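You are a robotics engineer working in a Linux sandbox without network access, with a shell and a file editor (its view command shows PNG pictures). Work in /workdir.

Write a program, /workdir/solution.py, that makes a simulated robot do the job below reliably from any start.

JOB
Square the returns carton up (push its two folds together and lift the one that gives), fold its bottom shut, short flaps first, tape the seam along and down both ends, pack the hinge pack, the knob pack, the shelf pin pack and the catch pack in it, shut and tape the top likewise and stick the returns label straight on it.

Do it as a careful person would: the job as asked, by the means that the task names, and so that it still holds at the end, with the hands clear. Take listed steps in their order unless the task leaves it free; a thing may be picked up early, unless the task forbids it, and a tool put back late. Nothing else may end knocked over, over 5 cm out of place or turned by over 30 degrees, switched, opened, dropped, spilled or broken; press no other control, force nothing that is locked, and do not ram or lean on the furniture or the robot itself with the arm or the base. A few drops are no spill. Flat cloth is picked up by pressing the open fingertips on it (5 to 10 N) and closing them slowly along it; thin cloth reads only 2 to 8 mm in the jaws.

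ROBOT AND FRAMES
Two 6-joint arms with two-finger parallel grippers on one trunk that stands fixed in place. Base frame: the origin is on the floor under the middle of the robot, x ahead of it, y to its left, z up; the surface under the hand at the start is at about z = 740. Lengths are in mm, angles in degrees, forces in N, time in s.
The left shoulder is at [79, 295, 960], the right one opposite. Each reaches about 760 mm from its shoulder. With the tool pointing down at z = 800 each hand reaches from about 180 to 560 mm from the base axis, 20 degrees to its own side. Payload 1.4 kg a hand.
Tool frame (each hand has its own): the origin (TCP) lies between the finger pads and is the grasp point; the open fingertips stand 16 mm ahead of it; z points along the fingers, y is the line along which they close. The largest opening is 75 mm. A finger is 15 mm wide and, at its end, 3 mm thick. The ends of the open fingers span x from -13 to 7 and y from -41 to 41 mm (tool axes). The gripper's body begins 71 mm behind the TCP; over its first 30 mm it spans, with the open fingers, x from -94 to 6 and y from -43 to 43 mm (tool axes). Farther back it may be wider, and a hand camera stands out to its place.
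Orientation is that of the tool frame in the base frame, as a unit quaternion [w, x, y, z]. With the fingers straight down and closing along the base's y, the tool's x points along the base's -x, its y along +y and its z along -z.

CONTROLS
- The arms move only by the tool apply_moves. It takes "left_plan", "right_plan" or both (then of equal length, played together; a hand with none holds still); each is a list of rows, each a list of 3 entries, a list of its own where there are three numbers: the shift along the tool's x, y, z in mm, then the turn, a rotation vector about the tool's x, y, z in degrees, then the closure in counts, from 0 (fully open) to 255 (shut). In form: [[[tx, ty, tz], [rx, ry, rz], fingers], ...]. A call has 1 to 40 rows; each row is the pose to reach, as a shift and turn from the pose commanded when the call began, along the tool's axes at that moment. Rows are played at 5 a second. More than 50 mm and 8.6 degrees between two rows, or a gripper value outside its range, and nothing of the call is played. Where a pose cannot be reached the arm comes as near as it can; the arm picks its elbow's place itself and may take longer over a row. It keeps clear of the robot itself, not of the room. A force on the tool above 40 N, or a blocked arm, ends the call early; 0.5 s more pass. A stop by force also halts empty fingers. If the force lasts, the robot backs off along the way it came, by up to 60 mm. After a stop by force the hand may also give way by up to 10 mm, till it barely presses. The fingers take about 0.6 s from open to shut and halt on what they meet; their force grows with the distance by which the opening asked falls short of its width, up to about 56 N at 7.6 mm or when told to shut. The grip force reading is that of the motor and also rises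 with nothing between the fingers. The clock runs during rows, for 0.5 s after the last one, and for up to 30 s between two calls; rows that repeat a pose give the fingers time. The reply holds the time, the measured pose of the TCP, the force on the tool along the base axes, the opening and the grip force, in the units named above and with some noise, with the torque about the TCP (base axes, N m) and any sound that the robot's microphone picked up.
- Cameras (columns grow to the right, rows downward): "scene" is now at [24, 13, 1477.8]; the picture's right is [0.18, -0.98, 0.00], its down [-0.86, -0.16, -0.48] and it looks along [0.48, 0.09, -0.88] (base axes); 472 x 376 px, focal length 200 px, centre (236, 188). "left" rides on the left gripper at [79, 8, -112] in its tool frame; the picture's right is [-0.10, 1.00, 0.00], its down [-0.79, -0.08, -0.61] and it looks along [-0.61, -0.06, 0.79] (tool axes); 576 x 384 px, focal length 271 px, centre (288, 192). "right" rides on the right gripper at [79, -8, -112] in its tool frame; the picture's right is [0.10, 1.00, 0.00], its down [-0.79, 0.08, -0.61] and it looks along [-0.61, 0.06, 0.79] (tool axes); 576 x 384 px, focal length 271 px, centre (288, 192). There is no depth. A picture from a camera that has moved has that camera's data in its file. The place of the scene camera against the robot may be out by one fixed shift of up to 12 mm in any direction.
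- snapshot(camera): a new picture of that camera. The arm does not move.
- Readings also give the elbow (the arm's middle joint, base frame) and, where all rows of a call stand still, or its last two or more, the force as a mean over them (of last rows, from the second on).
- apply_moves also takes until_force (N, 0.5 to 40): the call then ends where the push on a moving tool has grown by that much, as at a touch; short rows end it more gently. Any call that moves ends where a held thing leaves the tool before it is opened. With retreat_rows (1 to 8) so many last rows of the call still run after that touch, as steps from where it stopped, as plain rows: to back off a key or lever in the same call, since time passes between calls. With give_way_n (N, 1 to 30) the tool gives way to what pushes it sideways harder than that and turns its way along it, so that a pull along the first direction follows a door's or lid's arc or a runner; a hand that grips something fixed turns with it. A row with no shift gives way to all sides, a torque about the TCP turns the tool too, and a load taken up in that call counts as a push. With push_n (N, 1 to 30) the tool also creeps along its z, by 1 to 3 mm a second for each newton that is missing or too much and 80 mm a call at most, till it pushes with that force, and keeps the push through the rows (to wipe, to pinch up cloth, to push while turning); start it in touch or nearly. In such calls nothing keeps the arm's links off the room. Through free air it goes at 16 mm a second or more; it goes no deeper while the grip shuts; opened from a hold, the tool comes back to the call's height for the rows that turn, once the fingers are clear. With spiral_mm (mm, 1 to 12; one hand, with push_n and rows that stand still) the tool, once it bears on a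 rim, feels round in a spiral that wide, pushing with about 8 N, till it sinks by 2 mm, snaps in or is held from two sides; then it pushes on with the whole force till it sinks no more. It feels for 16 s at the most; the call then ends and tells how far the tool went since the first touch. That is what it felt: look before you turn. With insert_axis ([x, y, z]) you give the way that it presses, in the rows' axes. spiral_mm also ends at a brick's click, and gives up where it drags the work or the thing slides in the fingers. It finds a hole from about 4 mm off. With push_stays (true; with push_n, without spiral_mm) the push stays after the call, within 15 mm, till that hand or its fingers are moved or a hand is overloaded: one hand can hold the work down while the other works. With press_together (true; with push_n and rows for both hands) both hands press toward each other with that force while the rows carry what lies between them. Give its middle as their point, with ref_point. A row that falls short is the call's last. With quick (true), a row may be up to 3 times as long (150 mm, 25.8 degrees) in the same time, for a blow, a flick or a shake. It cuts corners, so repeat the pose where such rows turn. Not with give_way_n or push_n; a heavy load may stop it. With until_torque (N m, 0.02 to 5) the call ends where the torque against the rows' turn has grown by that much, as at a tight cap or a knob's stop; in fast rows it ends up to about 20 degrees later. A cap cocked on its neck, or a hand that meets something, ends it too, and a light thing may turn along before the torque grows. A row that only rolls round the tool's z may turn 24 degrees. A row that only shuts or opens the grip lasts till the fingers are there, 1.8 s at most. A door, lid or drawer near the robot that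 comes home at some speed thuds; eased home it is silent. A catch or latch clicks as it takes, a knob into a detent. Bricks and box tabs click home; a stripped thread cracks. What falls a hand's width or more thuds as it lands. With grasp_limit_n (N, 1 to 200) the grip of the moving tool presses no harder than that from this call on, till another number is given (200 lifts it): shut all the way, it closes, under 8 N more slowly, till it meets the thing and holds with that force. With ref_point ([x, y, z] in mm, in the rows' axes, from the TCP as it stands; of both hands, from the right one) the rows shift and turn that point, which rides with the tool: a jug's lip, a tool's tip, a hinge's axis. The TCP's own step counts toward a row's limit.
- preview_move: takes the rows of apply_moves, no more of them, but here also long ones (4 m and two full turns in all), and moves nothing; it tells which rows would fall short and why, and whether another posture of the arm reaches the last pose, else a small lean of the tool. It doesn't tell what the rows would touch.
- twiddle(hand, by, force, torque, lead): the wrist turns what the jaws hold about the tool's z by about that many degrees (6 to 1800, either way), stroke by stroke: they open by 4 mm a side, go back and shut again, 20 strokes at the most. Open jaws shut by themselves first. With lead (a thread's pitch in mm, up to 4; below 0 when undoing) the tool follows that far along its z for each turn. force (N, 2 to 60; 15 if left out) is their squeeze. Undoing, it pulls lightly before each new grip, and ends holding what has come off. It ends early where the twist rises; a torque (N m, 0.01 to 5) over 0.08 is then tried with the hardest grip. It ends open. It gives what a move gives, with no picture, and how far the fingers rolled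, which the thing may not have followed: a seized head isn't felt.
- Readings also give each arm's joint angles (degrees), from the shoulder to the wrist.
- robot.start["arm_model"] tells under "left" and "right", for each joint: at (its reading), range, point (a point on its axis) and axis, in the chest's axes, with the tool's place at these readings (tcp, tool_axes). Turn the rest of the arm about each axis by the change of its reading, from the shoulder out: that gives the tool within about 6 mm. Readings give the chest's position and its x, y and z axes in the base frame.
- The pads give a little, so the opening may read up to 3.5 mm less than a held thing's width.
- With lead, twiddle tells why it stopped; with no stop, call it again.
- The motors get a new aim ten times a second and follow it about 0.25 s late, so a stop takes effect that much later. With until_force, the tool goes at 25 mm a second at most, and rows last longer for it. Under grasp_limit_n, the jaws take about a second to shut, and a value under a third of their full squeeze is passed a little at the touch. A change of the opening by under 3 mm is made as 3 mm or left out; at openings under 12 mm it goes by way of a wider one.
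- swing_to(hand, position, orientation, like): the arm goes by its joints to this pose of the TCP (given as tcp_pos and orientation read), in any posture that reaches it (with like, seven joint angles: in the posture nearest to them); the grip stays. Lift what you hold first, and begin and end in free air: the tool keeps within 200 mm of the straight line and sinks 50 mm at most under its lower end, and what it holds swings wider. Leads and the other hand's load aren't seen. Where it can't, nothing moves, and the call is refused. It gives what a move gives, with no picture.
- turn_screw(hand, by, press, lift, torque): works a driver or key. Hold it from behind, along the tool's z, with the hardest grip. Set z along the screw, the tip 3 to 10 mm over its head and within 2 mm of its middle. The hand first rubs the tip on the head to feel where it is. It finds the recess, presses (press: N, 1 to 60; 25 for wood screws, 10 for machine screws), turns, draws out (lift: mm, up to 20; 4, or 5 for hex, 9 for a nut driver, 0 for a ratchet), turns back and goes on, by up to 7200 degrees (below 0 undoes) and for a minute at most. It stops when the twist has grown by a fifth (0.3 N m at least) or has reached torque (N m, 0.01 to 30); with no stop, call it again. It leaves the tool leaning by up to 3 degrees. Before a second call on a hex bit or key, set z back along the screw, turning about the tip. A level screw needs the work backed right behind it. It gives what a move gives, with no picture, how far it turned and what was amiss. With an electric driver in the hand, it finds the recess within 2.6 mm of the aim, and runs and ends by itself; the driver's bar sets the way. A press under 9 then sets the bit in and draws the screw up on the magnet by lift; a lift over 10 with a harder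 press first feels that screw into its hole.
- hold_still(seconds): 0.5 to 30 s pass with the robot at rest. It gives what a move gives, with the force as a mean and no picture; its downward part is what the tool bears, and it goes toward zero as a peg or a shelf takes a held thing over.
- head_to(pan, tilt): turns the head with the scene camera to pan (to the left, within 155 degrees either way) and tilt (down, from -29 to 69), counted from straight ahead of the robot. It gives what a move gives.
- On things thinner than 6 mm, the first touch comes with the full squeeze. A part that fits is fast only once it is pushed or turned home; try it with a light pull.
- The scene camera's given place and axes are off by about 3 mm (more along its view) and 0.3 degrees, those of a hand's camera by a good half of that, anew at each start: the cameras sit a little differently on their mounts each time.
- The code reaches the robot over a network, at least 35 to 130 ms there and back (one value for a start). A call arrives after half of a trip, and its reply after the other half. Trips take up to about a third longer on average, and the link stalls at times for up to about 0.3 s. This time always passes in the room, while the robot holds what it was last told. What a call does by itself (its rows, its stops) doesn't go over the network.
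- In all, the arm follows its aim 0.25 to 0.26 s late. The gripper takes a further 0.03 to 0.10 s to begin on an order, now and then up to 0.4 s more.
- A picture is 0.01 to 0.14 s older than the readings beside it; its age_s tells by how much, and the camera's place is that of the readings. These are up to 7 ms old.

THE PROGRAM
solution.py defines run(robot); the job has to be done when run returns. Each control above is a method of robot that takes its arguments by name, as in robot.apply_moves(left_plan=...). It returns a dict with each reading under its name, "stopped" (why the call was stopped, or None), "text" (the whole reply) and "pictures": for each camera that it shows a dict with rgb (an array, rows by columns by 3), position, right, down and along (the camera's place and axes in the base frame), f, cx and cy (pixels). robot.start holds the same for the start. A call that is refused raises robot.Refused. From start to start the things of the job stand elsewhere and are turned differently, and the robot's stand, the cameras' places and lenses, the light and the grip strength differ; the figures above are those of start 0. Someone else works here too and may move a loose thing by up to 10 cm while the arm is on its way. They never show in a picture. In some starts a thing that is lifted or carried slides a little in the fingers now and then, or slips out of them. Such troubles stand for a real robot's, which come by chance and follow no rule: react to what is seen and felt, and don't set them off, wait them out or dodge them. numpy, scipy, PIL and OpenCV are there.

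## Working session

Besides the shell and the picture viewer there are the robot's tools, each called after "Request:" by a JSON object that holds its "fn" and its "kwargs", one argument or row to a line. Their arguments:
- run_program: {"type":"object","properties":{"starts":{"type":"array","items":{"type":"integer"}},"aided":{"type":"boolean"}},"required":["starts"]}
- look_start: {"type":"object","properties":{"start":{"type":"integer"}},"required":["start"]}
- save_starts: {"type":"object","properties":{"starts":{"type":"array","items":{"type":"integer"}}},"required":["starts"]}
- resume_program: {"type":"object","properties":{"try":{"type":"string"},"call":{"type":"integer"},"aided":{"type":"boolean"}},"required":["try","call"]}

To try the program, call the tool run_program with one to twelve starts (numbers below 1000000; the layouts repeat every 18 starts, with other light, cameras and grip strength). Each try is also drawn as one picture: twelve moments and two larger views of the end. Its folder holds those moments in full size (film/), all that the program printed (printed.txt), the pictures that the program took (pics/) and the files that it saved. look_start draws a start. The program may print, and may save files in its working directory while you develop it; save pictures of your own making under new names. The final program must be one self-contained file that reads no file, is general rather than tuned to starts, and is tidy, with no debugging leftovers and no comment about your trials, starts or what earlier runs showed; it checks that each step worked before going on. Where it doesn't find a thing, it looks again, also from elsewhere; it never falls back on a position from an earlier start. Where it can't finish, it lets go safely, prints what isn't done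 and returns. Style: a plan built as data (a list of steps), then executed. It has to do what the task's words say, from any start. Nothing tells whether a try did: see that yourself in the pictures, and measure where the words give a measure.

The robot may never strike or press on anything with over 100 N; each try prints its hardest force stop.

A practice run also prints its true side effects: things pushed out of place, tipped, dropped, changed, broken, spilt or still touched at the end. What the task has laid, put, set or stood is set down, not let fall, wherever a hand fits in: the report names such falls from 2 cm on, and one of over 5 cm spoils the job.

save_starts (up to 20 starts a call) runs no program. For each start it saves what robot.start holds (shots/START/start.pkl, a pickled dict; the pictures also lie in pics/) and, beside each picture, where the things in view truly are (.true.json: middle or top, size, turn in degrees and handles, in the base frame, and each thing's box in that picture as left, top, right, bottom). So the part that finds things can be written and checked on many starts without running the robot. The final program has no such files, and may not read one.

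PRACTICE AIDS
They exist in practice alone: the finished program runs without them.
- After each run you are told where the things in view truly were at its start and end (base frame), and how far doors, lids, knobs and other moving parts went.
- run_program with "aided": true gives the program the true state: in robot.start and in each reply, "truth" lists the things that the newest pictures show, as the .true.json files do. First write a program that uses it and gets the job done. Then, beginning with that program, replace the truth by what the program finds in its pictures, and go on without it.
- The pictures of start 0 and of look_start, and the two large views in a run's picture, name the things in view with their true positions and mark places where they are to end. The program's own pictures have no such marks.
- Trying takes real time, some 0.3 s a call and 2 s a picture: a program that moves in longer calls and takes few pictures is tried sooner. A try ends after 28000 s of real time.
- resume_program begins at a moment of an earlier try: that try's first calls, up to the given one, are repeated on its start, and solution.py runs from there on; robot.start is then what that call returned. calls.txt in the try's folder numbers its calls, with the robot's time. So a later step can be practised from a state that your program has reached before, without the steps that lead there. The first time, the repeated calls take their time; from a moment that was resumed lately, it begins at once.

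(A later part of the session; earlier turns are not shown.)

```bash
cd /workdir; cat dev/dg.py; cat dev/sq.py; cat dr drall sm lg; cat dev/ed.py; cat solution.py; cat src/head.txt
```

```text
# debugging layer over the tidy sources
import sys,pickle,os,time,glob,builtins,zlib
sys.path.insert(0,'/workdir/src')
import importlib
for _m in sorted(glob.glob('/workdir/src/?_*.py')): _last=importlib.import_module(os.path.basename(_m)[:-3]); globals().update({k:v for k,v in vars(_last).items() if not k.startswith('__')})
DRY=os.environ.get('DRY')
def log(*a,**k):
    with open('log.txt','a') as f: builtins.print(*a,file=f)
if not DRY: print=_last.print=log
np.set_printoptions(precision=1,suppress=True,linewidth=220)
cv2.setNumThreads(1)
I=lambda v:' '.join('%.0f'%x for x in v)
TRUE={'carton':'returns carton','tape gun':'red tape gun','leaflet':'carton leaflet'}
TB={0:(540,-148),1:(495,-248),2:(537,-197),3:(539,-254),4:(632,-204),5:(547,-153),6:(634,-202),7:(543,-250),8:(588,-95),9:(536,-202),10:(502,-100),11:(546,-99),12:(536,-101),13:(547,-101),14:(583,-96),15:(584,-201),16:(540,-253),17:(546,-205)}
class Spy:
    def __init__(s,robot):
        s.r=robot; s.start=robot.start; s.Refused=robot.Refused; s.n=0; s.truth={}; s.fresh={}; s.note(robot.start,0)
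    def note(s,r,snap):
        if not snap: s.fresh={}
        if r.get('truth') is not None and (snap or not s.truth): s.fresh.update({t['name']:t for t in r['truth']}); s.truth.update(s.fresh)
    def __getattr__(s,name):
        def f(**kw):
            r=getattr(s.r,name)(**kw)
            if name!='preview_move': s.n+=1
            if name=='snapshot' and 'heard' in r.get('text',''): print('    (between calls)',[l for l in r['text'].split('\n') if 'heard' in l])
            s.note(r,name=='snapshot'); return r
        return f
def slim(p):
    q=copy.copy(p); q.hand=None
    for k in('edges','wide_edges','halved'): vars(q).pop(k,None)
    return q
def true_carton(T,old,gauge):
    """the carton by the truth, in the convention nearest to the old one"""
    W={k.split()[2]:t for k,t in T.items() if k.endswith('wall')}; out=[]
    for k,t in W.items():
        c,z=vec(*t['centre']),unit(vec(*t['axis'])); e=unit(vec(*t['pivot'])-c); a=180-t['now'] if k=='back' else t['now']
        if k=='back': u=e; d=rot(z,a)@u; n=np.cross(z,u); m=c-80*d-2*n
        else: d=e if k=='left' else -e; u=rot(z,-a)@d; sg=1 if k=='left' else -1; m=c+sg*110*u+sg*2*np.cross(d,z)
        out.append((m,u,z,d))
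    if not out: return None
    m,x,z,d=np.mean(out,axis=0); x0,z0=x,z
    z=z*np.sign(z@old.pose.R[:,2]+1e-6); x=x*np.sign(x@old.pose.R[:,0]+1e-6)
    P=Pose(m,axes(z,np.cross(z,x))); c=old.at(gauge@P); d=d*np.sign(d@P.R[:,1]); c.lean=atan2d(d@P.R[:,0],d@P.R[:,1])
    for k,t in T.items():
        if k.endswith('flap'):
            w=k.split(); end=(1 if w[3]=='bottom' else -1)*int(np.sign(z@z0)); kind=int(w[2] in('front','back'))
            side=(1 if w[2] in('right','back') else -1)*int(np.sign(np.cross(z0,x0)@P.R[:,1]) if kind else np.sign(x0@x))
            c.angles[end,kind,side]=t['now']
    return c
def why(hand,st,q):
    tool=np.vstack([hand.tool(st.gap,touching=True),st.load]); b=hand.arm.outline(q,tool); o=[(k.gaps(b).min(),'B'+I(k.pose.p)+'/'+I(2*k.half),b[k.gaps(b).argmin()],k.gaps(b).argmin()) for k in st.blocks]
    if st.others is not None:
        d=norm(b[:,None,:3]-st.others[:,:3])-b[:,None,3]-st.others[:,3]; i,j=np.unravel_index(d.argmin(),d.shape); o.append((d.min(),'other '+I(st.others[j]),b[i],i))
    m=min(o,key=lambda t:t[0]); return f'{m[0]:.0f} {m[1]} ball {m[3]}/{len(b)} {I(m[2])}'
WHY=os.environ.get('WHY','@')
class D(Worker):
    verbose=False; mem={}; gauge=Pose(); watching=False; cheat=True; looks_=0
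    def __init__(s,robot):
        super().__init__(Spy(robot)); s.t0=time.time()
    SKIP=('play','split','robot','reading','t0','mem','verbose','watching','cheat')
    def keep(s):
        if DRY: return
        s.mem[s.robot.n]=zlib.compress(pickle.dumps((s.robot.truth,{k:v for k,v in s.__dict__.items() if k not in s.SKIP})))
        with open('states.pk','ab') as f: pickle.dump((s.robot.n,s.mem[s.robot.n]),f)
    def mark(s,n):
        if DRY: return print('=',n,end=' ') if n not in('slide','stand_up','shift 55','park_gun') else print('=',n,I(s.carton.pose.p if n!='park_gun' else s.gun.pose.p),I([(s.carton if n!='park_gun' else s.gun).pose.yaw]),end=' ')
        s.keep(); print(f'== {n} at call {s.robot.n}, clock {s.reading["clock"]:.0f}, real {time.time()-s.t0:.0f}, cpu {time.process_time():.0f}')
    def act(s,*a):
        n=s.robot.n; super().act(*a)
        if s.robot.n>n or DRY: s.mark(' '.join(map(str,a)))
    def recover(s):
        if DRY: raise Failure('dry')
        super().recover(); s.mark('recovered')
    def carry_out(s,words,actions):
        print(f'STEP {[p[0] for p in PLAN+[(words,0)]].index(words)} {words} {s.robot.n}') if not DRY else 0; return super().carry_out(words,actions)
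    def look_at_flaps(s):
        if DRY: return
        b=dict(s.carton.angles); super().look_at_flaps()
        if max(abs(b[k]-s.carton.angles[k]) for k in b)>13: print('   flaps',I(list(b.values())[:4]),'->',I(list(s.carton.angles.values())[:4]))
    def resume(s,run,call):
        with open(glob.glob(f'/workdir/runs/{run}*/states.pk')[0],'rb') as f:
            while f.peek(1):
                k,v=pickle.load(f)
                if k<=call: s.mem[k]=v
        if not DRY:
            with open('states.pk','wb') as f:
                for kv in s.mem.items(): pickle.dump(kv,f)
        T,rest=pickle.loads(zlib.decompress(s.mem[max(s.mem)])); s.robot.n=call; s.robot.truth=T; s.__dict__.update(rest)
        for h in s.hands:
            if DRY: s.robot.r.set(h)
            else: h.update(s.reading)
        return s
    split=0
    def play(s,rows,options):
        n=len(next(iter(rows.values())))
        if s.split and n>s.split and len(rows)==2:
            for k in range(0,n,s.split): s.play({h:w[k:k+s.split] for h,w in rows.items()},options)
            return
        for hand,ws in rows.items():
            m=min([hand.arm.inverse(w.pose)[1] for w in ws]+[99])
            if m<2: print('  !! room',hand.name,round(m,1))
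        try: super().play(rows,options)
        except Failure:
            for hand in rows: s.show(hand)
            print('    STOP',s.robot.n,(s.reading['stopped'] or str([l for l in s.reading['text'].split('\n') if 'reach' in l]))[:300]); s.keep(); raise
        if s.verbose:
            for hand in rows: s.show(hand)
        known=('clock','left_','right_','chest','head pan','left joints','right joints','stopped','stops so far')
        ex=[l for l in s.reading['text'].split('\n') if l and not l.startswith(known)]
        if ex: print('    TEXT',s.robot.n,ex)
        s.keep()
    def anchor(s,hand):
        e=lambda:I(hand.nominal.forward(hand.q).p-hand.sent.p); a=e(); super().anchor(hand); print('    anchor',hand.name,a,'->',e(),hand.adrift)
    def plan(s,hand,stages,what,**o):
        for n,_ in enumerate(ever_closer(stages)):
            poses,cost=choose(hand,stages,**o)
            if cost<1e3: break
        if n: print('  CLOSER',n,what)
        if cost>LOUD:
            r=[hand.arm.inverse(p) for p in poses]
            c=[st.clearance(hand,q[None])[0] for (q,_),st in zip(r,stages)]
            print(f'  plan {hand.name[0]} {what}: cost {cost:.0f} room {I([x[1] for x in r])} clear {I(c)}')
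            if WHY in what: [print('\n      ',why(hand,st,q),'tool',I(p.p),I(p.R[:,2]*10)) for (q,_),st,p in zip(r,stages,poses)]
        if cost>=1e3: raise NoRoom(f"the {hand.name} hand has no room to {what}")
        return poses
    def plan_grip(s,stages,what,hands=None):
        for n,_ in enumerate(ever_closer(stages)):
            cost,hand=min(((rate(hand,stages),hand) for hand in hands or s.hands),key=lambda o:o[0].min()); i=cost.argmin()
            if cost[i]<1e3: break
        if n: print('  CLOSER',n,what)
        if cost[i]>LOUD:
            al=[((st.poses+sh)[i],st) for st in stages for sh in st.shifts]
            r=[hand.arm.inverse(p) for p,st in al]
            c=[st.clearance(hand,q[None])[0] for (q,_),(_,st) in zip(r,al)]
            print(f'  grip {hand.name[0]} {what}: cost {cost[i]:.0f} room {I([x[1] for x in r])} clear {I(c)}')
            if WHY in what: [print('      ',why(hand,st,q),'tool',I(p.p),I(p.R[:,2]*10)) for (q,_),(p,st) in zip(r,al)]
        if cost[i]>=1e3: raise NoRoom(f"no hand has room to {what}")
        return hand,[st.poses[i] for st in stages]
    def travel(s,hand,pose,*a,**k):
        try: super().travel(hand,pose,*a,**k)
        except Failure as e:
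            if 'no free way' in str(e):
                for nm,p in(('from',hand.aim.pose),('to',pose)):
                    q,room=hand.arm.inverse(p); b=hand.arm.outline(q,hand.tool(a[0] if a and not hand.thing else None))
                    c={t.name[:6]:int(clearance(b,t.blocks())) for t in s.things if t is not hand.thing}; c['trunk']=int(clearance(b,TRUNK)); c['other']=int(clearance(b,[],s.other(hand).outline()))
                    print('   NOWAY',nm,I(p.p),'room %.0f'%room,{k:v for k,v in c.items() if v<15})
            raise
    def show(s,hand):
        p=hand.pose(); a=hand.aim.pose
        print(f"[{s.robot.n}] {hand.name[0]} p={I(p.p)} e={I(p.p-a.p)}|{I(rotvec(p.R@a.R.T))} F={I(hand.force)} g={hand.gap:.0f}/{hand.squeeze:.0f} q={I(hand.q)}")
    def snap(s,c,name):
        if not DRY: p=s.picture(c); cv2.imwrite(name+'.png',p.rgb[:,:,::-1]); pickle.dump(slim(p),open(name+'.pkl','wb'))
    def true(s,th,T=None):
        T=s.robot.fresh if T is None else T
        if th.name=='carton': return true_carton(T,th,s.gauge)
        t=T.get(TRUE.get(th.name,th.name))
        if t and 'centre' in t:
            tw=th.at(s.gauge@level(*t['centre'],t['yaw'])); tw.tilt=t.get('tilt')
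            if th.turn==90 and tw.pose.R[:,0]@th.pose.R[:,0]<0: tw.pose=tw.pose@Pose(R=rot(Z,180))
            return tw
    def tell(s,th,tr):
        o=f'{th.name[:6]} {I(th.pose.p)} y{th.pose.yaw:.0f}'
        up=lambda c:[c.lean,*list(c.angles.values())[:4]]
        if th.name=='carton': o+=' ['+I(up(th))+']'
        if tr:
            o+=f' ERR {I(th.pose.p-tr.pose.p)}|{I(rotvec(th.pose.R@tr.pose.R.T))}'+(f' tilt{tr.tilt}' if getattr(tr,'tilt',0) else '')
            if th.name=='carton': o+=' ['+I(np.subtract(up(th),up(tr)))+']'
        return o
    def accept(s,thing,found,share,pictures):
        tr=s.true(found) if s.things and hasattr(s,'surveyed') else None
        if hasattr(s,'surveyed'):
            with open(f'look{s.robot.n}.pk','wb') as f: pickle.dump(dict(thing=thing,found=found,true=tr,pictures=[slim(p) for p in pictures[-3:]],screens=s.screens(thing),T=s.robot.fresh),f)
            print(f'   look {s.robot.n} {"".join(p.camera[0] for p in pictures)} {share:.2f}',s.tell(found,tr),'moved',I(thing.pose.distance(found.pose)))
        if s.cheat and tr and thing.name=='carton':
            if max(found.pose.distance(tr.pose))>5 or abs(found.lean-tr.lean)>5 or share<=thing.sure: print('      (truth used)'); found=tr; share=1
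        return super().accept(thing,found,share,pictures)
    def survey(s):
        if DRY:
            T=s.robot.truth; s.carton.turn=60; s.things=[s.table,s.carton,s.leaflet,s.feeder,s.gun,*s.packs.values()]; s.table.pose=level(*TB[s.robot.r.n],740,0)
            for th in s.things[1:]:
                t=T[TRUE.get(th.name,th.name)]; th.pose=level(*t['centre'],t['yaw'])
            s.carton.pose=s.carton.pose@Pose((80,0,4.5),rot(X,90)); s.aside(); return
        super().survey(); s.surveyed=True
        E=[(th.pose.p,tr.pose.p) for th in s.things[3:] for tr in [s.true(th,s.robot.truth)] if tr]
        if E:
            a,b=np.array(E).transpose(1,0,2); w=np.array([1,3,.5,.5,.5,.5])[:len(a)]; ca,cb=w@a/w.sum(),w@b/w.sum(); da,db=(a-ca)[:,:2],(b-cb)[:,:2]
            yaw=atan2d(w@(db[:,0]*da[:,1]-db[:,1]*da[:,0]),w@(da*db).sum(1)); s.gauge=Pose(ca*(1,1,0),rot(Z,yaw))@Pose(-cb*(1,1,0))
            print('  gauge',I((ca-cb)),'%.1f'%yaw,'errs',' '.join('%.0f'%norm(th.pose.p-tr.pose.p) for th in s.things[1:] for tr in [s.true(th,s.robot.truth)] if tr))
    def look(s,thing): return Pose() if DRY else super().look(thing)
    def bare_of_tape(s):
        if not DRY: return super().bare_of_tape()
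        for out,h in ((-X,s.left),(X,s.right)): s.peek(s.carton.pose@(114*out+32*Z),-s.carton.pose.R@(out+.8*Z),(200,250,300),[h])
        return []
    def picture(s,*a): return None if DRY else super().picture(*a)
    def label_at(s,p): return False if DRY else super().label_at(p)
    def inspect_label(s): return DRY or super().inspect_label()
    def follows(s,thing): return True if DRY else super().follows(thing)
    def glance(s,thing): return True if DRY else super().glance(thing)
    def check_grip(s,hand,*a):
        if DRY: return 0,0
        r=super().check_grip(hand,*a); print('      slip',I(r),'gap %.1f/%.0f'%(hand.gap,hand.squeeze)); return r
    def watch(s,tag):
        if DRY: return
        if not s.watching: return print('   ##',tag,'F',I(s.left.force),'|',I(s.right.force)) if str(tag).startswith(('floor','miss','label','follows')) else where(s,tag) if tag=='roll' and s.robot.start.get('truth') else 0
        s.robot.snapshot(camera='scene'); c=s.true(s.carton)
        print('   ##',s.robot.n,tag,c and s.tell(c,None),c and 'z '+I(c.pose.R[:,2]*100),'F',I(s.left.force),'|',I(s.right.force))
    def pick(s,hand,thing,pose):
        if DRY: s.robot.r.width[hand.name]=thing.width-2
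        r=super().pick(hand,thing,pose)
        if DRY: s.robot.r.width[hand.name]=0
        return r
if DRY: _last.ATTEMPTS=1
LOUD=int(os.environ.get('LOUD',30))
def away(g):
    if not DRY: g.snap('scene','end')
    g.robot.head_to(pan=150,tilt=-20)
def steps(g,a=0,b=99):
    try: left=g.work(PLAN[a:b])
    except Exception: import traceback; print(traceback.format_exc()[-900:]); left=[('crash',0)]
    print('END',g.robot.n,'%.0f'%g.reading['clock'],'NOT DONE '+left[0][0] if left else 'done')
def where(g,tag=''):
    g.robot.snapshot(camera='scene'); h=g.right; t=g.robot.fresh.get('red tape gun'); c=g.true(g.carton,g.robot.truth) or g.carton
    F=h.pose()@h.grip.inv(); o=''
    if t and t.get('handles'):
        m,hd=g.gauge@vec(*t['centre']),g.gauge@vec(*t['handles'][0]); a,b=unit(F.R@vec(-93,-18.5,0)),unit(hd-m)
        R=rot(np.cross(a,b)+1e-9,np.degrees(np.arccos(min(1,a@b))))@F.R; G=c.pose.inv()@Pose(m,R); o=f'true {I(G@Gun.ROLLER)} t{atan2d(G.R[2,1],G.R[0,1]):.0f}'
    G=g.carton.pose.inv()@F; A=g.carton.pose.inv()@h.aim.pose@h.grip.inv()
    print('  ',g.robot.n,tag,o,'| fk',I(G@Gun.ROLLER),'t%.0f'%atan2d(G.R[2,1],G.R[0,1]),'| aim',I(A@Gun.ROLLER),'F',I(c.pose.R.T@h.force),'c',I(g.carton.pose.inv()@c.pose.p))
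def ends(g,tag,which='L'):
    c=g.carton.pose
    for nm,t,w,h in (("T",(0,0,55),-Z,g.left),("R",(114,0,20),c.R@vec(-1,0,-.8),g.right),("L",(-114,0,20),c.R@vec(1,0,-.8),g.left)):
        if nm in which: p=g.peek(c@t,w,(200,250,300),[h]); cv2.imwrite(tag+nm+".png",p.rgb[:,:,::-1]); pickle.dump((slim(p),g.carton),open(tag+nm+".pkl","wb"))
from dg import *
EDGE=vec(-1,7.5,16)
def sq(g,ups,down=3):
    left,right=g.hands
    for up in ups:
        def play(stops,lifts,**o):
            g.move({hand:[way.within(frame) for way in ways] for hand,frame,ways in ((left,place+floor,stops),(right,place+sole,lifts)) if ways},**o)
        def tell(tag):
            g.robot.snapshot(camera='scene'); c=g.true(g.carton)
            l,r=[place.inv()@(h.pose()@pt) for h,pt in ((left,HEEL),(right,EDGE))]
            print(f'   {tag}: l {l-place.R.T@floor} r {r-place.R.T@sole} F {I(place.R.T@left.force)} | {I(place.R.T@right.force)}','lean %.1f z %.1f'%(c.lean,c.sheared(88).pose.p[2]-740)); return c.lean
        place,floor,sole=g.flat_place(),np.zeros(3),np.zeros(3)
        try:
            g.travel(left,place@fold_stop(12,45).pose,0,rest=0); g.travel(right,place@fold_lift(2,10,40).pose,9)
            place,=g.confirm(g.carton,place)
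            play([fold_stop(9,20)],[fold_lift(2,10,10)],rest=1)
            play([fold_stop(9,5),fold_stop(9,5,0,12)],[fold_lift(2,10,5),fold_lift(2,10,up)],step=5,rest=2)
            gap,side,height=place.inv()@(left.pose()@HEEL)-fold_stop().pose@HEEL
            
            place,floor=place@Pose(X*gap),place.R@vec(0,side,height)
            print('up',up,'floor',floor,'sole',sole,'F',I(right.force))
            play([fold_stop(0,0,1,6)],[fold_lift(2,-18,up)],step=4,rest=2); tell('pre'); sl=(place.inv()@(right.pose()@EDGE))[0]-190; sole=place.R@X*sl
            play([fold_stop(0,0,7,6)],[fold_lift(2,0,up,9)],step=4,rest=2); tell(9)
            for a,f in ((6,11),(6,14),(6,17),(6,20),(6,23)):
                play([fold_stop(0,0,.8*f,down)],[fold_lift(a,0,0,f)],step=6,rest=1)
                if tell(f)<86: break
            play([fold_stop(0,0,3,down),fold_stop(8,3),fold_stop(12,45)],[fold_lift(2,0,up,3),fold_lift(2,10,5),fold_lift(2,10,40)],step=6,rest=1)
        except Failure as e: print(e); g.free_hands()
        g.look(g.carton); 
        if up!=ups[-1]: g.carton.pose=g.carton.pose
#!/usr/bin/env python3
# dry run of solution.py: perfect tracking; prints reach warnings
import os,sys,pickle,tempfile
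os.environ['DRY']='1'; sys.path[:0]=['/workdir/dev','/workdir']
from dg import *
import lay
LEAF={6:(819,-231,-90),13:(757,-68,-89)}
class Dry:
    class Refused(Exception): pass
    def __init__(s,n=5):
        s.n=n; s.start=pickle.load(open(f'/workdir/shots/{n}/start.pkl','rb')); T={**lay.load(n),**pickle.load(open(f'/workdir/sv/{n}/truth.pk','rb'))}
        if 'carton leaflet' not in T: T['carton leaflet']=dict(name='carton leaflet',centre=(*LEAF[n][:2],873),yaw=LEAF[n][2])
        s.start['truth']=list(T.values()); s.r=dict(s.start); s.r['text']=''; s.r['stopped']=None; s.r['truth']=None; s.width={h:0 for h in HANDS}
        s.cmd={h:Arm(h).forward(np.delete(np.array(s.r[h+'_joint angles']),2)) for h in HANDS}
    def set(s,h): s.r[h.name+'_joint angles']=list(np.insert(h.q,2,0)); s.r[h.name+'_finger_gap']=h.gap; s.cmd[h.name]=h.sent
    def apply_moves(s,**kw):
        for h in HANDS:
            if h+'_plan' in kw:
                p,r,c=kw[h+'_plan'][-1]; s.cmd[h]=s.cmd[h]@Pose(p,from_rotvec(r)); n=len(kw[h+'_plan'])
                s.r[h+'_joint angles']=list(np.insert(Arm(h).inverse(s.cmd[h])[0],2,0)); s.r[h+'_finger_gap']=max(s.width[h],round(75*(1-c/255),1))
        s.r['clock']+=n/5+.6
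        return dict(s.r)
    def hold_still(s,**kw): return dict(s.r)
    head_to=snapshot=hold_still
if __name__=='__main__':
    import solution
    os.chdir(tempfile.mkdtemp())
    for n in sys.argv[1:] or [5]: print('#### layout',n); solution.run(Dry(int(n)))
#!/bin/bash
export OMP_NUM_THREADS=1
L=(${@:-$(seq 0 17)}); h=$(( (${#L[@]}+1)/2 ))
python3 -u ./dr ${L[@]:0:$h} > /tmp/dA.txt 2>&1 & 
: > /tmp/dB.txt; [ ${#L[@]} -gt 1 ] && python3 -u ./dr ${L[@]:$h} > /tmp/dB.txt 2>&1; wait
cat /tmp/dA.txt /tmp/dB.txt | sed -e 's/= survey //; s/= \(make_room\|square\|tip_short\|fold_short [0-9]*\|fold_long -*1\|crease_long\|stow [a-z ]*pack\|lay_over\|set_upright\) //g; s/ 769 / /; s/ 746 / /; s/ 874 / /; s/ 795 / /; s/= //g' | tr '\n' ' ' | sed 's/#### layout/\n/g; s/   */  /g' | cut -c1-${W:-420}
#!/usr/bin/env python3
# summary of the last n runs' logs: troubles and big errors only
import sys,glob,re
n=int(sys.argv[1]) if len(sys.argv)>1 else 1
for d in sorted(glob.glob('/workdir/runs/*'))[-n:]:
    print('##',d[14:]); last=''; seen={}
    try: L=open(d+'/log.txt').read().split('\n')
    except Exception as e: print(e); continue
    for l in L:
        s=l.strip()
        if s.startswith('=='): last=s[3:].split(', clock')[0].replace(' at call','@'); continue
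        if s.startswith(('STEP','##','[','plan','grip','gauge','!!','STOP')) or not s: continue
        if s.startswith('look'):
            m=re.search(r'ERR ([-\d ]+)\|([-\d ]+)',s); sh=float(s.split()[3]); mv=[float(x) for x in s.split('moved')[1].split()]
            e=max(abs(float(x)) for x in m.group(1).split()) if m else 0; a=abs(float(m.group(2).split()[2])) if m else 0
            if e<7 and a<5 and sh>.62 and mv[0]<20 and mv[1]<15: continue
        m=re.match(r'\d+ (\w+) true (\S+) (\S+) (\S+) .*aim (\S+) (\S+) (\S+)',s)
        if m and max(abs(float(m[k])-float(m[k+3])) for k in(2,3,4))<17: continue
        if s.startswith('anchor') or s.endswith("['heard: snap']"): continue
        if s.startswith('slip'):
            if max(float(x) for x in s.split()[1:3])<8: continue
        if s.startswith(('TEXT','(between')) and not re.search('thud|crack|tear|snap|crush|left the',s): continue
        key=re.sub(r'[-\d. ]','',s)[:40]; seen[key]=seen.get(key,0)+1
        if seen[key]>3: continue
        print(' ',('('+last+') ' if last else '')+s[:int(sys.argv[2]) if len(sys.argv)>2 else 150]); last=''
#!/bin/bash
d=$(ls -d /workdir/runs/* | tail -${1:-1} | head -1); echo $d; cat $d/log.txt | cut -c1-${2:-190}
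def sub(f,a,b,n=1):
    f='/workdir/src/'+f if '/' not in f else f
    import glob; f=glob.glob(f+'*')[0] if not f.endswith('.py') else f
    s=open(f).read(); assert s.count(a)>=1,(f,a); assert n==0 or s.count(a)==1,('many',f,a); open(f,'w').write(s.replace(a,b))
import sys; sys.path.insert(0,'/workdir/dev')
from dg import *
def run(robot):
    g=D(robot); L,R=g.hands; g.watching=False; g.cheat=False
    g.resume('113_start43',65); L,R=g.hands
    from sq import sq; sq(g,(-3,0,3,5),6)
    steps(g,0,0)
    
    away(g)
"""Squares the returns carton up, shuts and tapes its bottom, packs it, shuts and tapes its top, and labels it.

The job is the list PLAN near the end of this file. Lengths are in mm, angles in degrees and forces in N."""
```

```bash
cd /workdir; grep -h "STOP" runs/11[0-8]*/log.txt | cut -c1-330 | head -30; ls runs | tail -15
```

```text
    STOP 229 stopped in row 7 (left hand): the held thing left the tool; the commanded pose is now the measured one
    STOP 73 stopped in row 12 (right hand): the force on the tool passed its limit at 40 N (the readings are from after the stop); the commanded pose is now the measured one
    STOP 710 ['right hand out of reach, approached as far as the arm can: row 1 (row 1: the arm would meet the other arm; short by 9.0 mm and 1.0 degrees)']
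    STOP 710 ['right hand out of reach, approached as far as the arm can: row 1 (row 1: the arm would meet the other arm; short by 9.0 mm and 1.0 degrees)']
    STOP 715 ['right hand out of reach, approached as far as the arm can: row 1 (row 1: the arm would meet the other arm; short by 26.0 mm and 1.0 degrees)']
    STOP 715 ['right hand out of reach, approached as far as the arm can: row 1 (row 1: the arm would meet the other arm; short by 26.0 mm and 1.0 degrees)']
    STOP 719 ['right hand out of reach, approached as far as the arm can: row 2 (row 2: the arm would meet the other arm; short by 18.0 mm and 0.0 degrees)']
    STOP 724 ['right hand out of reach, approached as far as the arm can: row 3 (row 3: the arm would meet the other arm; short by 10.0 mm and 0.0 degrees)']
    STOP 728 ['right hand out of reach, approached as far as the arm can: row 3 (row 3: the arm would meet the other arm; short by 13.0 mm and 0.0 degrees)']
    STOP 732 ['right hand out of reach, approached as far as the arm can: row 1 (row 1: the arm would meet the other arm; short by 14.0 mm and 0.0 degrees)']
    STOP 737 ['right hand out of reach, approached as far as the arm can: row 1 (row 1: the arm would meet the other arm; short by 22.0 mm and 2.0 degrees)']
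    STOP 743 ['right hand out of reach, approached as far as the arm can: row 1 (row 1: the arm would meet the other arm; short by 21.0 mm and 2.0 degrees)']
    STOP 748 ['right hand out of reach, approached as far as the arm can: row 1 (row 1: the arm would meet the other arm; short by 23.0 mm and 2.0 degrees)']
    STOP 753 ['right hand out of reach, approached as far as the arm can: row 1 (row 1: the arm would meet the other arm; short by 21.0 mm and 2.0 degrees)']
    STOP 755 ['right hand out of reach, approached as far as the arm can: row 1 (row 1: the arm would meet the other arm; short by 9.0 mm and 2.0 degrees)']
    STOP 760 ['right hand out of reach, approached as far as the arm can: row 1 (row 1: the arm would meet the other arm; short by 22.0 mm and 1.0 degrees)']
    STOP 76 stopped in row 14 (right hand): the force on the tool passed its limit at 40 N (the readings are from after the stop); the commanded pose is now the measured one
    STOP 391 ["left hand out of reach, approached as far as the arm can: row 1 (row 1: the arm would meet the robot's body; short by 20.0 mm and 1.0 degrees)"]
    STOP 391 ["left hand out of reach, approached as far as the arm can: row 1 (row 1: the arm would meet the robot's body; short by 20.0 mm and 1.0 degrees)"]
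    STOP 406 ["left hand out of reach, approached as far as the arm can: row 1 (row 1: the arm would meet the robot's body; short by 17.0 mm and 1.0 degrees)"]
    STOP 406 ["left hand out of reach, approached as far as the arm can: row 1 (row 1: the arm would meet the robot's body; short by 17.0 mm and 1.0 degrees)"]
    STOP 408 ["left hand out of reach, approached as far as the arm can: row 1 (row 1: the arm would meet the robot's body; short by 13.0 mm and 0.0 degrees)"]
    STOP 423 ["left hand out of reach, approached as far as the arm can: row 1 (row 1: the arm would meet the robot's body; short by 19.0 mm and 1.0 degrees)"]
    STOP 423 ["left hand out of reach, approached as far as the arm can: row 1 (row 1: the arm would meet the robot's body; short by 19.0 mm and 1.0 degrees)"]
    STOP 438 ["left hand out of reach, approached as far as the arm can: row 1 (row 1: the arm would meet the robot's body; short by 17.0 mm and 1.0 degrees)"]
    STOP 438 ["left hand out of reach, approached as far as the arm can: row 1 (row 1: the arm would meet the robot's body; short by 17.0 mm and 1.0 degrees)"]
    STOP 453 ["left hand out of reach, approached as far as the arm can: row 1 (row 1: the arm would meet the robot's body; short by 17.0 mm and 1.0 degrees)"]
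    STOP 453 ["left hand out of reach, approached as far as the arm can: row 1 (row 1: the arm would meet the robot's body; short by 17.0 mm and 1.0 degrees)"]
    STOP 95 stopped in row 7 (left hand): the held thing left the tool; the commanded pose is now the measured one
111_start5
112_start21
113_start36
113_start39
113_start41
113_start43
113_start45
113_start46
113_start50
113_start53
114_start39
115_start39
116_start39
117_start39
118_start43
```

```bash
cd /workdir; grep -n -B6 -A6 "STOP 95" runs/113_start53/log.txt | cut -c1-220; grep -n -B8 -A14 "STOP 229" runs/113_start39/log.txt | cut -c1-220; grep -h "held thing left" runs/*/log.txt -B1 | cut -c1-150 | tail -40
```

```text
19-   look 88 slr 0.71 carton 422 -184 823 y-96 [4 1 2 0 3] ERR -0 -2 -1|-1 0 0 [1 1 2 0 0] moved 6 2
20-== square at call 88, clock 201, real 371, cpu 43
21-STEP 3 stand it bottom up 88
22-  grip l stand the carton up: cost 37 room 16 19 26 45 57 42 44 38 30 14 clear 13 7 29 28 27 28 28 27 25 31
23-   look 93 sl 0.79 carton 420 -193 823 y-95 [-2 7 1 1 1] ERR -3 -12 -0|-1 0 1 [-6 7 1 1 1] moved 10 1
24-[95] l p=312 -175 935 e=0 0 0|0 0 0 F=1 -2 -2 g=3/53 q=61 32 128 -62 74 -72
25:    STOP 95 stopped in row 7 (left hand): the held thing left the tool; the commanded pose is now the measured one
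26-stand it bottom up: a move was cut short: stopped in row 7 (left hand): the held thing left the tool; the commanded pose is now the measured one
27-    anchor left 2 -0 7 -> -0 -1 1 False
28-   look 103 s 0.51 carton 349 -94 823 y-149 [-1 -2 10 3 1] ERR -5 -29 -17|-9 -3 -2 [-15 0 0 0 0] moved 122 54
29-   look 104 s 0.71 carton 726 -140 823 y-93 [0 11 2 -1 16] ERR 371 -75 -17|-6 -7 54 [-13 0 0 0 0] moved 311 2
30-stand it bottom up: the carton had to be looked for
31-   look 111 s 0.73 carton 724 -140 823 y-93 [0 12 1 -2 17] ERR 369 -75 -16|-6 -7 54 [-13 0 0 0 0] moved 1 0
48-   look 203 slr 0.68 carton 387 -263 746 y-90 [88 0 0 0 0] ERR 1 -0 -0|-1 0 -0 [-0 -0 -0 -0 -0] moved 0 0
49-   ## floor -11.6 -1.5 1.6 F -2 4 12 | -2 2 2
50-   look 221 slr 0.66 carton 386 -193 823 y-90 [5 0 -11 1 1] ERR 2 -2 -1|-1 -0 -0 [0 0 -12 1 0] moved 8 1
51-== square at call 221, clock 494, real 811, cpu 121
52-STEP 3 stand it bottom up 221
53-  grip l stand the carton up: cost 65 room 12 14 23 38 58 36 36 34 32 32 clear 6 4 18 15 15 15 15 15 13 27
54-   look 226 sl 0.71 carton 383 -195 822 y-90 [4 3 -6 -3 2] ERR -2 -3 -2|-1 -0 0 [-0 3 -8 -3 2] moved 4 0
55-[229] l p=297 -168 1025 e=-0 0 -0|0 0 0 F=-1 -1 -2 g=0/44 q=59 13 124 -43 68 -46
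56:    STOP 229 stopped in row 7 (left hand): the held thing left the tool; the commanded pose is now the measured one
57-stand it bottom up: a move was cut short: stopped in row 7 (left hand): the held thing left the tool; the commanded pose is now the measured one
58-    anchor left 3 -2 5 -> 1 -1 2 False
59-   look 237 s 0.68 carton 336 -217 819 y-105 [-1 8 -17 4 8] ERR -5 -28 -2|-1 0 0 [-18 0 0 4 0] moved 52 16
60-== recovered at call 237, clock 544, real 865, cpu 126
61-  CLOSER 2 stand the carton up
62-  grip l stand the carton up: cost 69 room 16 20 31 39 50 38 37 35 32 16 clear 3 20 39 33 31 31 31 30 26 48
63-   look 240 sl 0.72 carton 309 -213 820 y-106 [1 6 -16 14 8] ERR -15 -25 -15|2 10 -1 [-18 6 -17 7 3] moved 27 1
64-stand it bottom up: the carton has moved
65-   look 247 s 0.69 carton 327 -227 816 y-106 [-3 4 -25 10 14] ERR -8 -35 -3|-1 0 0 [-24 0 0 9 0] moved 23 0
66-== recovered at call 247, clock 570, real 899, cpu 131
67-  CLOSER 2 stand the carton up
68-  grip l stand the carton up: cost 1090 room 16 19 30 40 50 38 37 35 33 17 clear 0 17 46 41 39 39 39 38 35 45
69-stand it bottom up: no hand has room to stand the carton up
70-   look 254 s 0.70 carton 324 -230 812 y-106 [-5 5 -29 1 18] ERR -11 -38 -7|-1 0 0 [-27 0 0 -0 0] moved 6 0
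[150] r p=417 -315 1072 e=0 0 0|0 0 0 F=1 0 -1 g=0/42 q=-6 -34 151 -24 80 -2
    TEXT 150 ['heard: thud'] stopped in row 4 (right hand): the held thing left the tool; the commanded pose is now the measured one
--
[330] r p=406 -11 1028 e=0 0 0|0 0 0 F=0 0 -0 g=16/0 q=44 20 74 63 86 -75
    STOP 330 stopped in row 6 (right hand): the held thing left the tool; the commanded pose is now the measured one
  FAILED stow a move was cut short: stopped in row 6 (right hand): the held thing left the tool; the commanded pose is now the measured one
--
[576] r p=422 -642 919 e=-0 0 -0|-0 0 -0 F=0 -1 -1 g=0/30 q=-51 24 99 19 80 63
    STOP 576 stopped in row 9 (right hand): the held thing left the tool; the commanded pose is now the measured one
  FAILED tape a move was cut short: stopped in row 9 (right hand): the held thing left the tool; the commanded pose is now the measured one
--
[229] l p=297 -168 1025 e=-0 0 -0|0 0 0 F=-1 -1 -2 g=0/44 q=59 13 124 -43 68 -46
    STOP 229 stopped in row 7 (left hand): the held thing left the tool; the commanded pose is now the measured one
stand it bottom up: a move was cut short: stopped in row 7 (left hand): the held thing left the tool; the commanded pose is now the measured one
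--
[95] l p=312 -175 935 e=0 0 0|0 0 0 F=1 -2 -2 g=3/53 q=61 32 128 -62 74 -72
    STOP 95 stopped in row 7 (left hand): the held thing left the tool; the commanded pose is now the measured one
stand it bottom up: a move was cut short: stopped in row 7 (left hand): the held thing left the tool; the commanded pose is now the measured one
```

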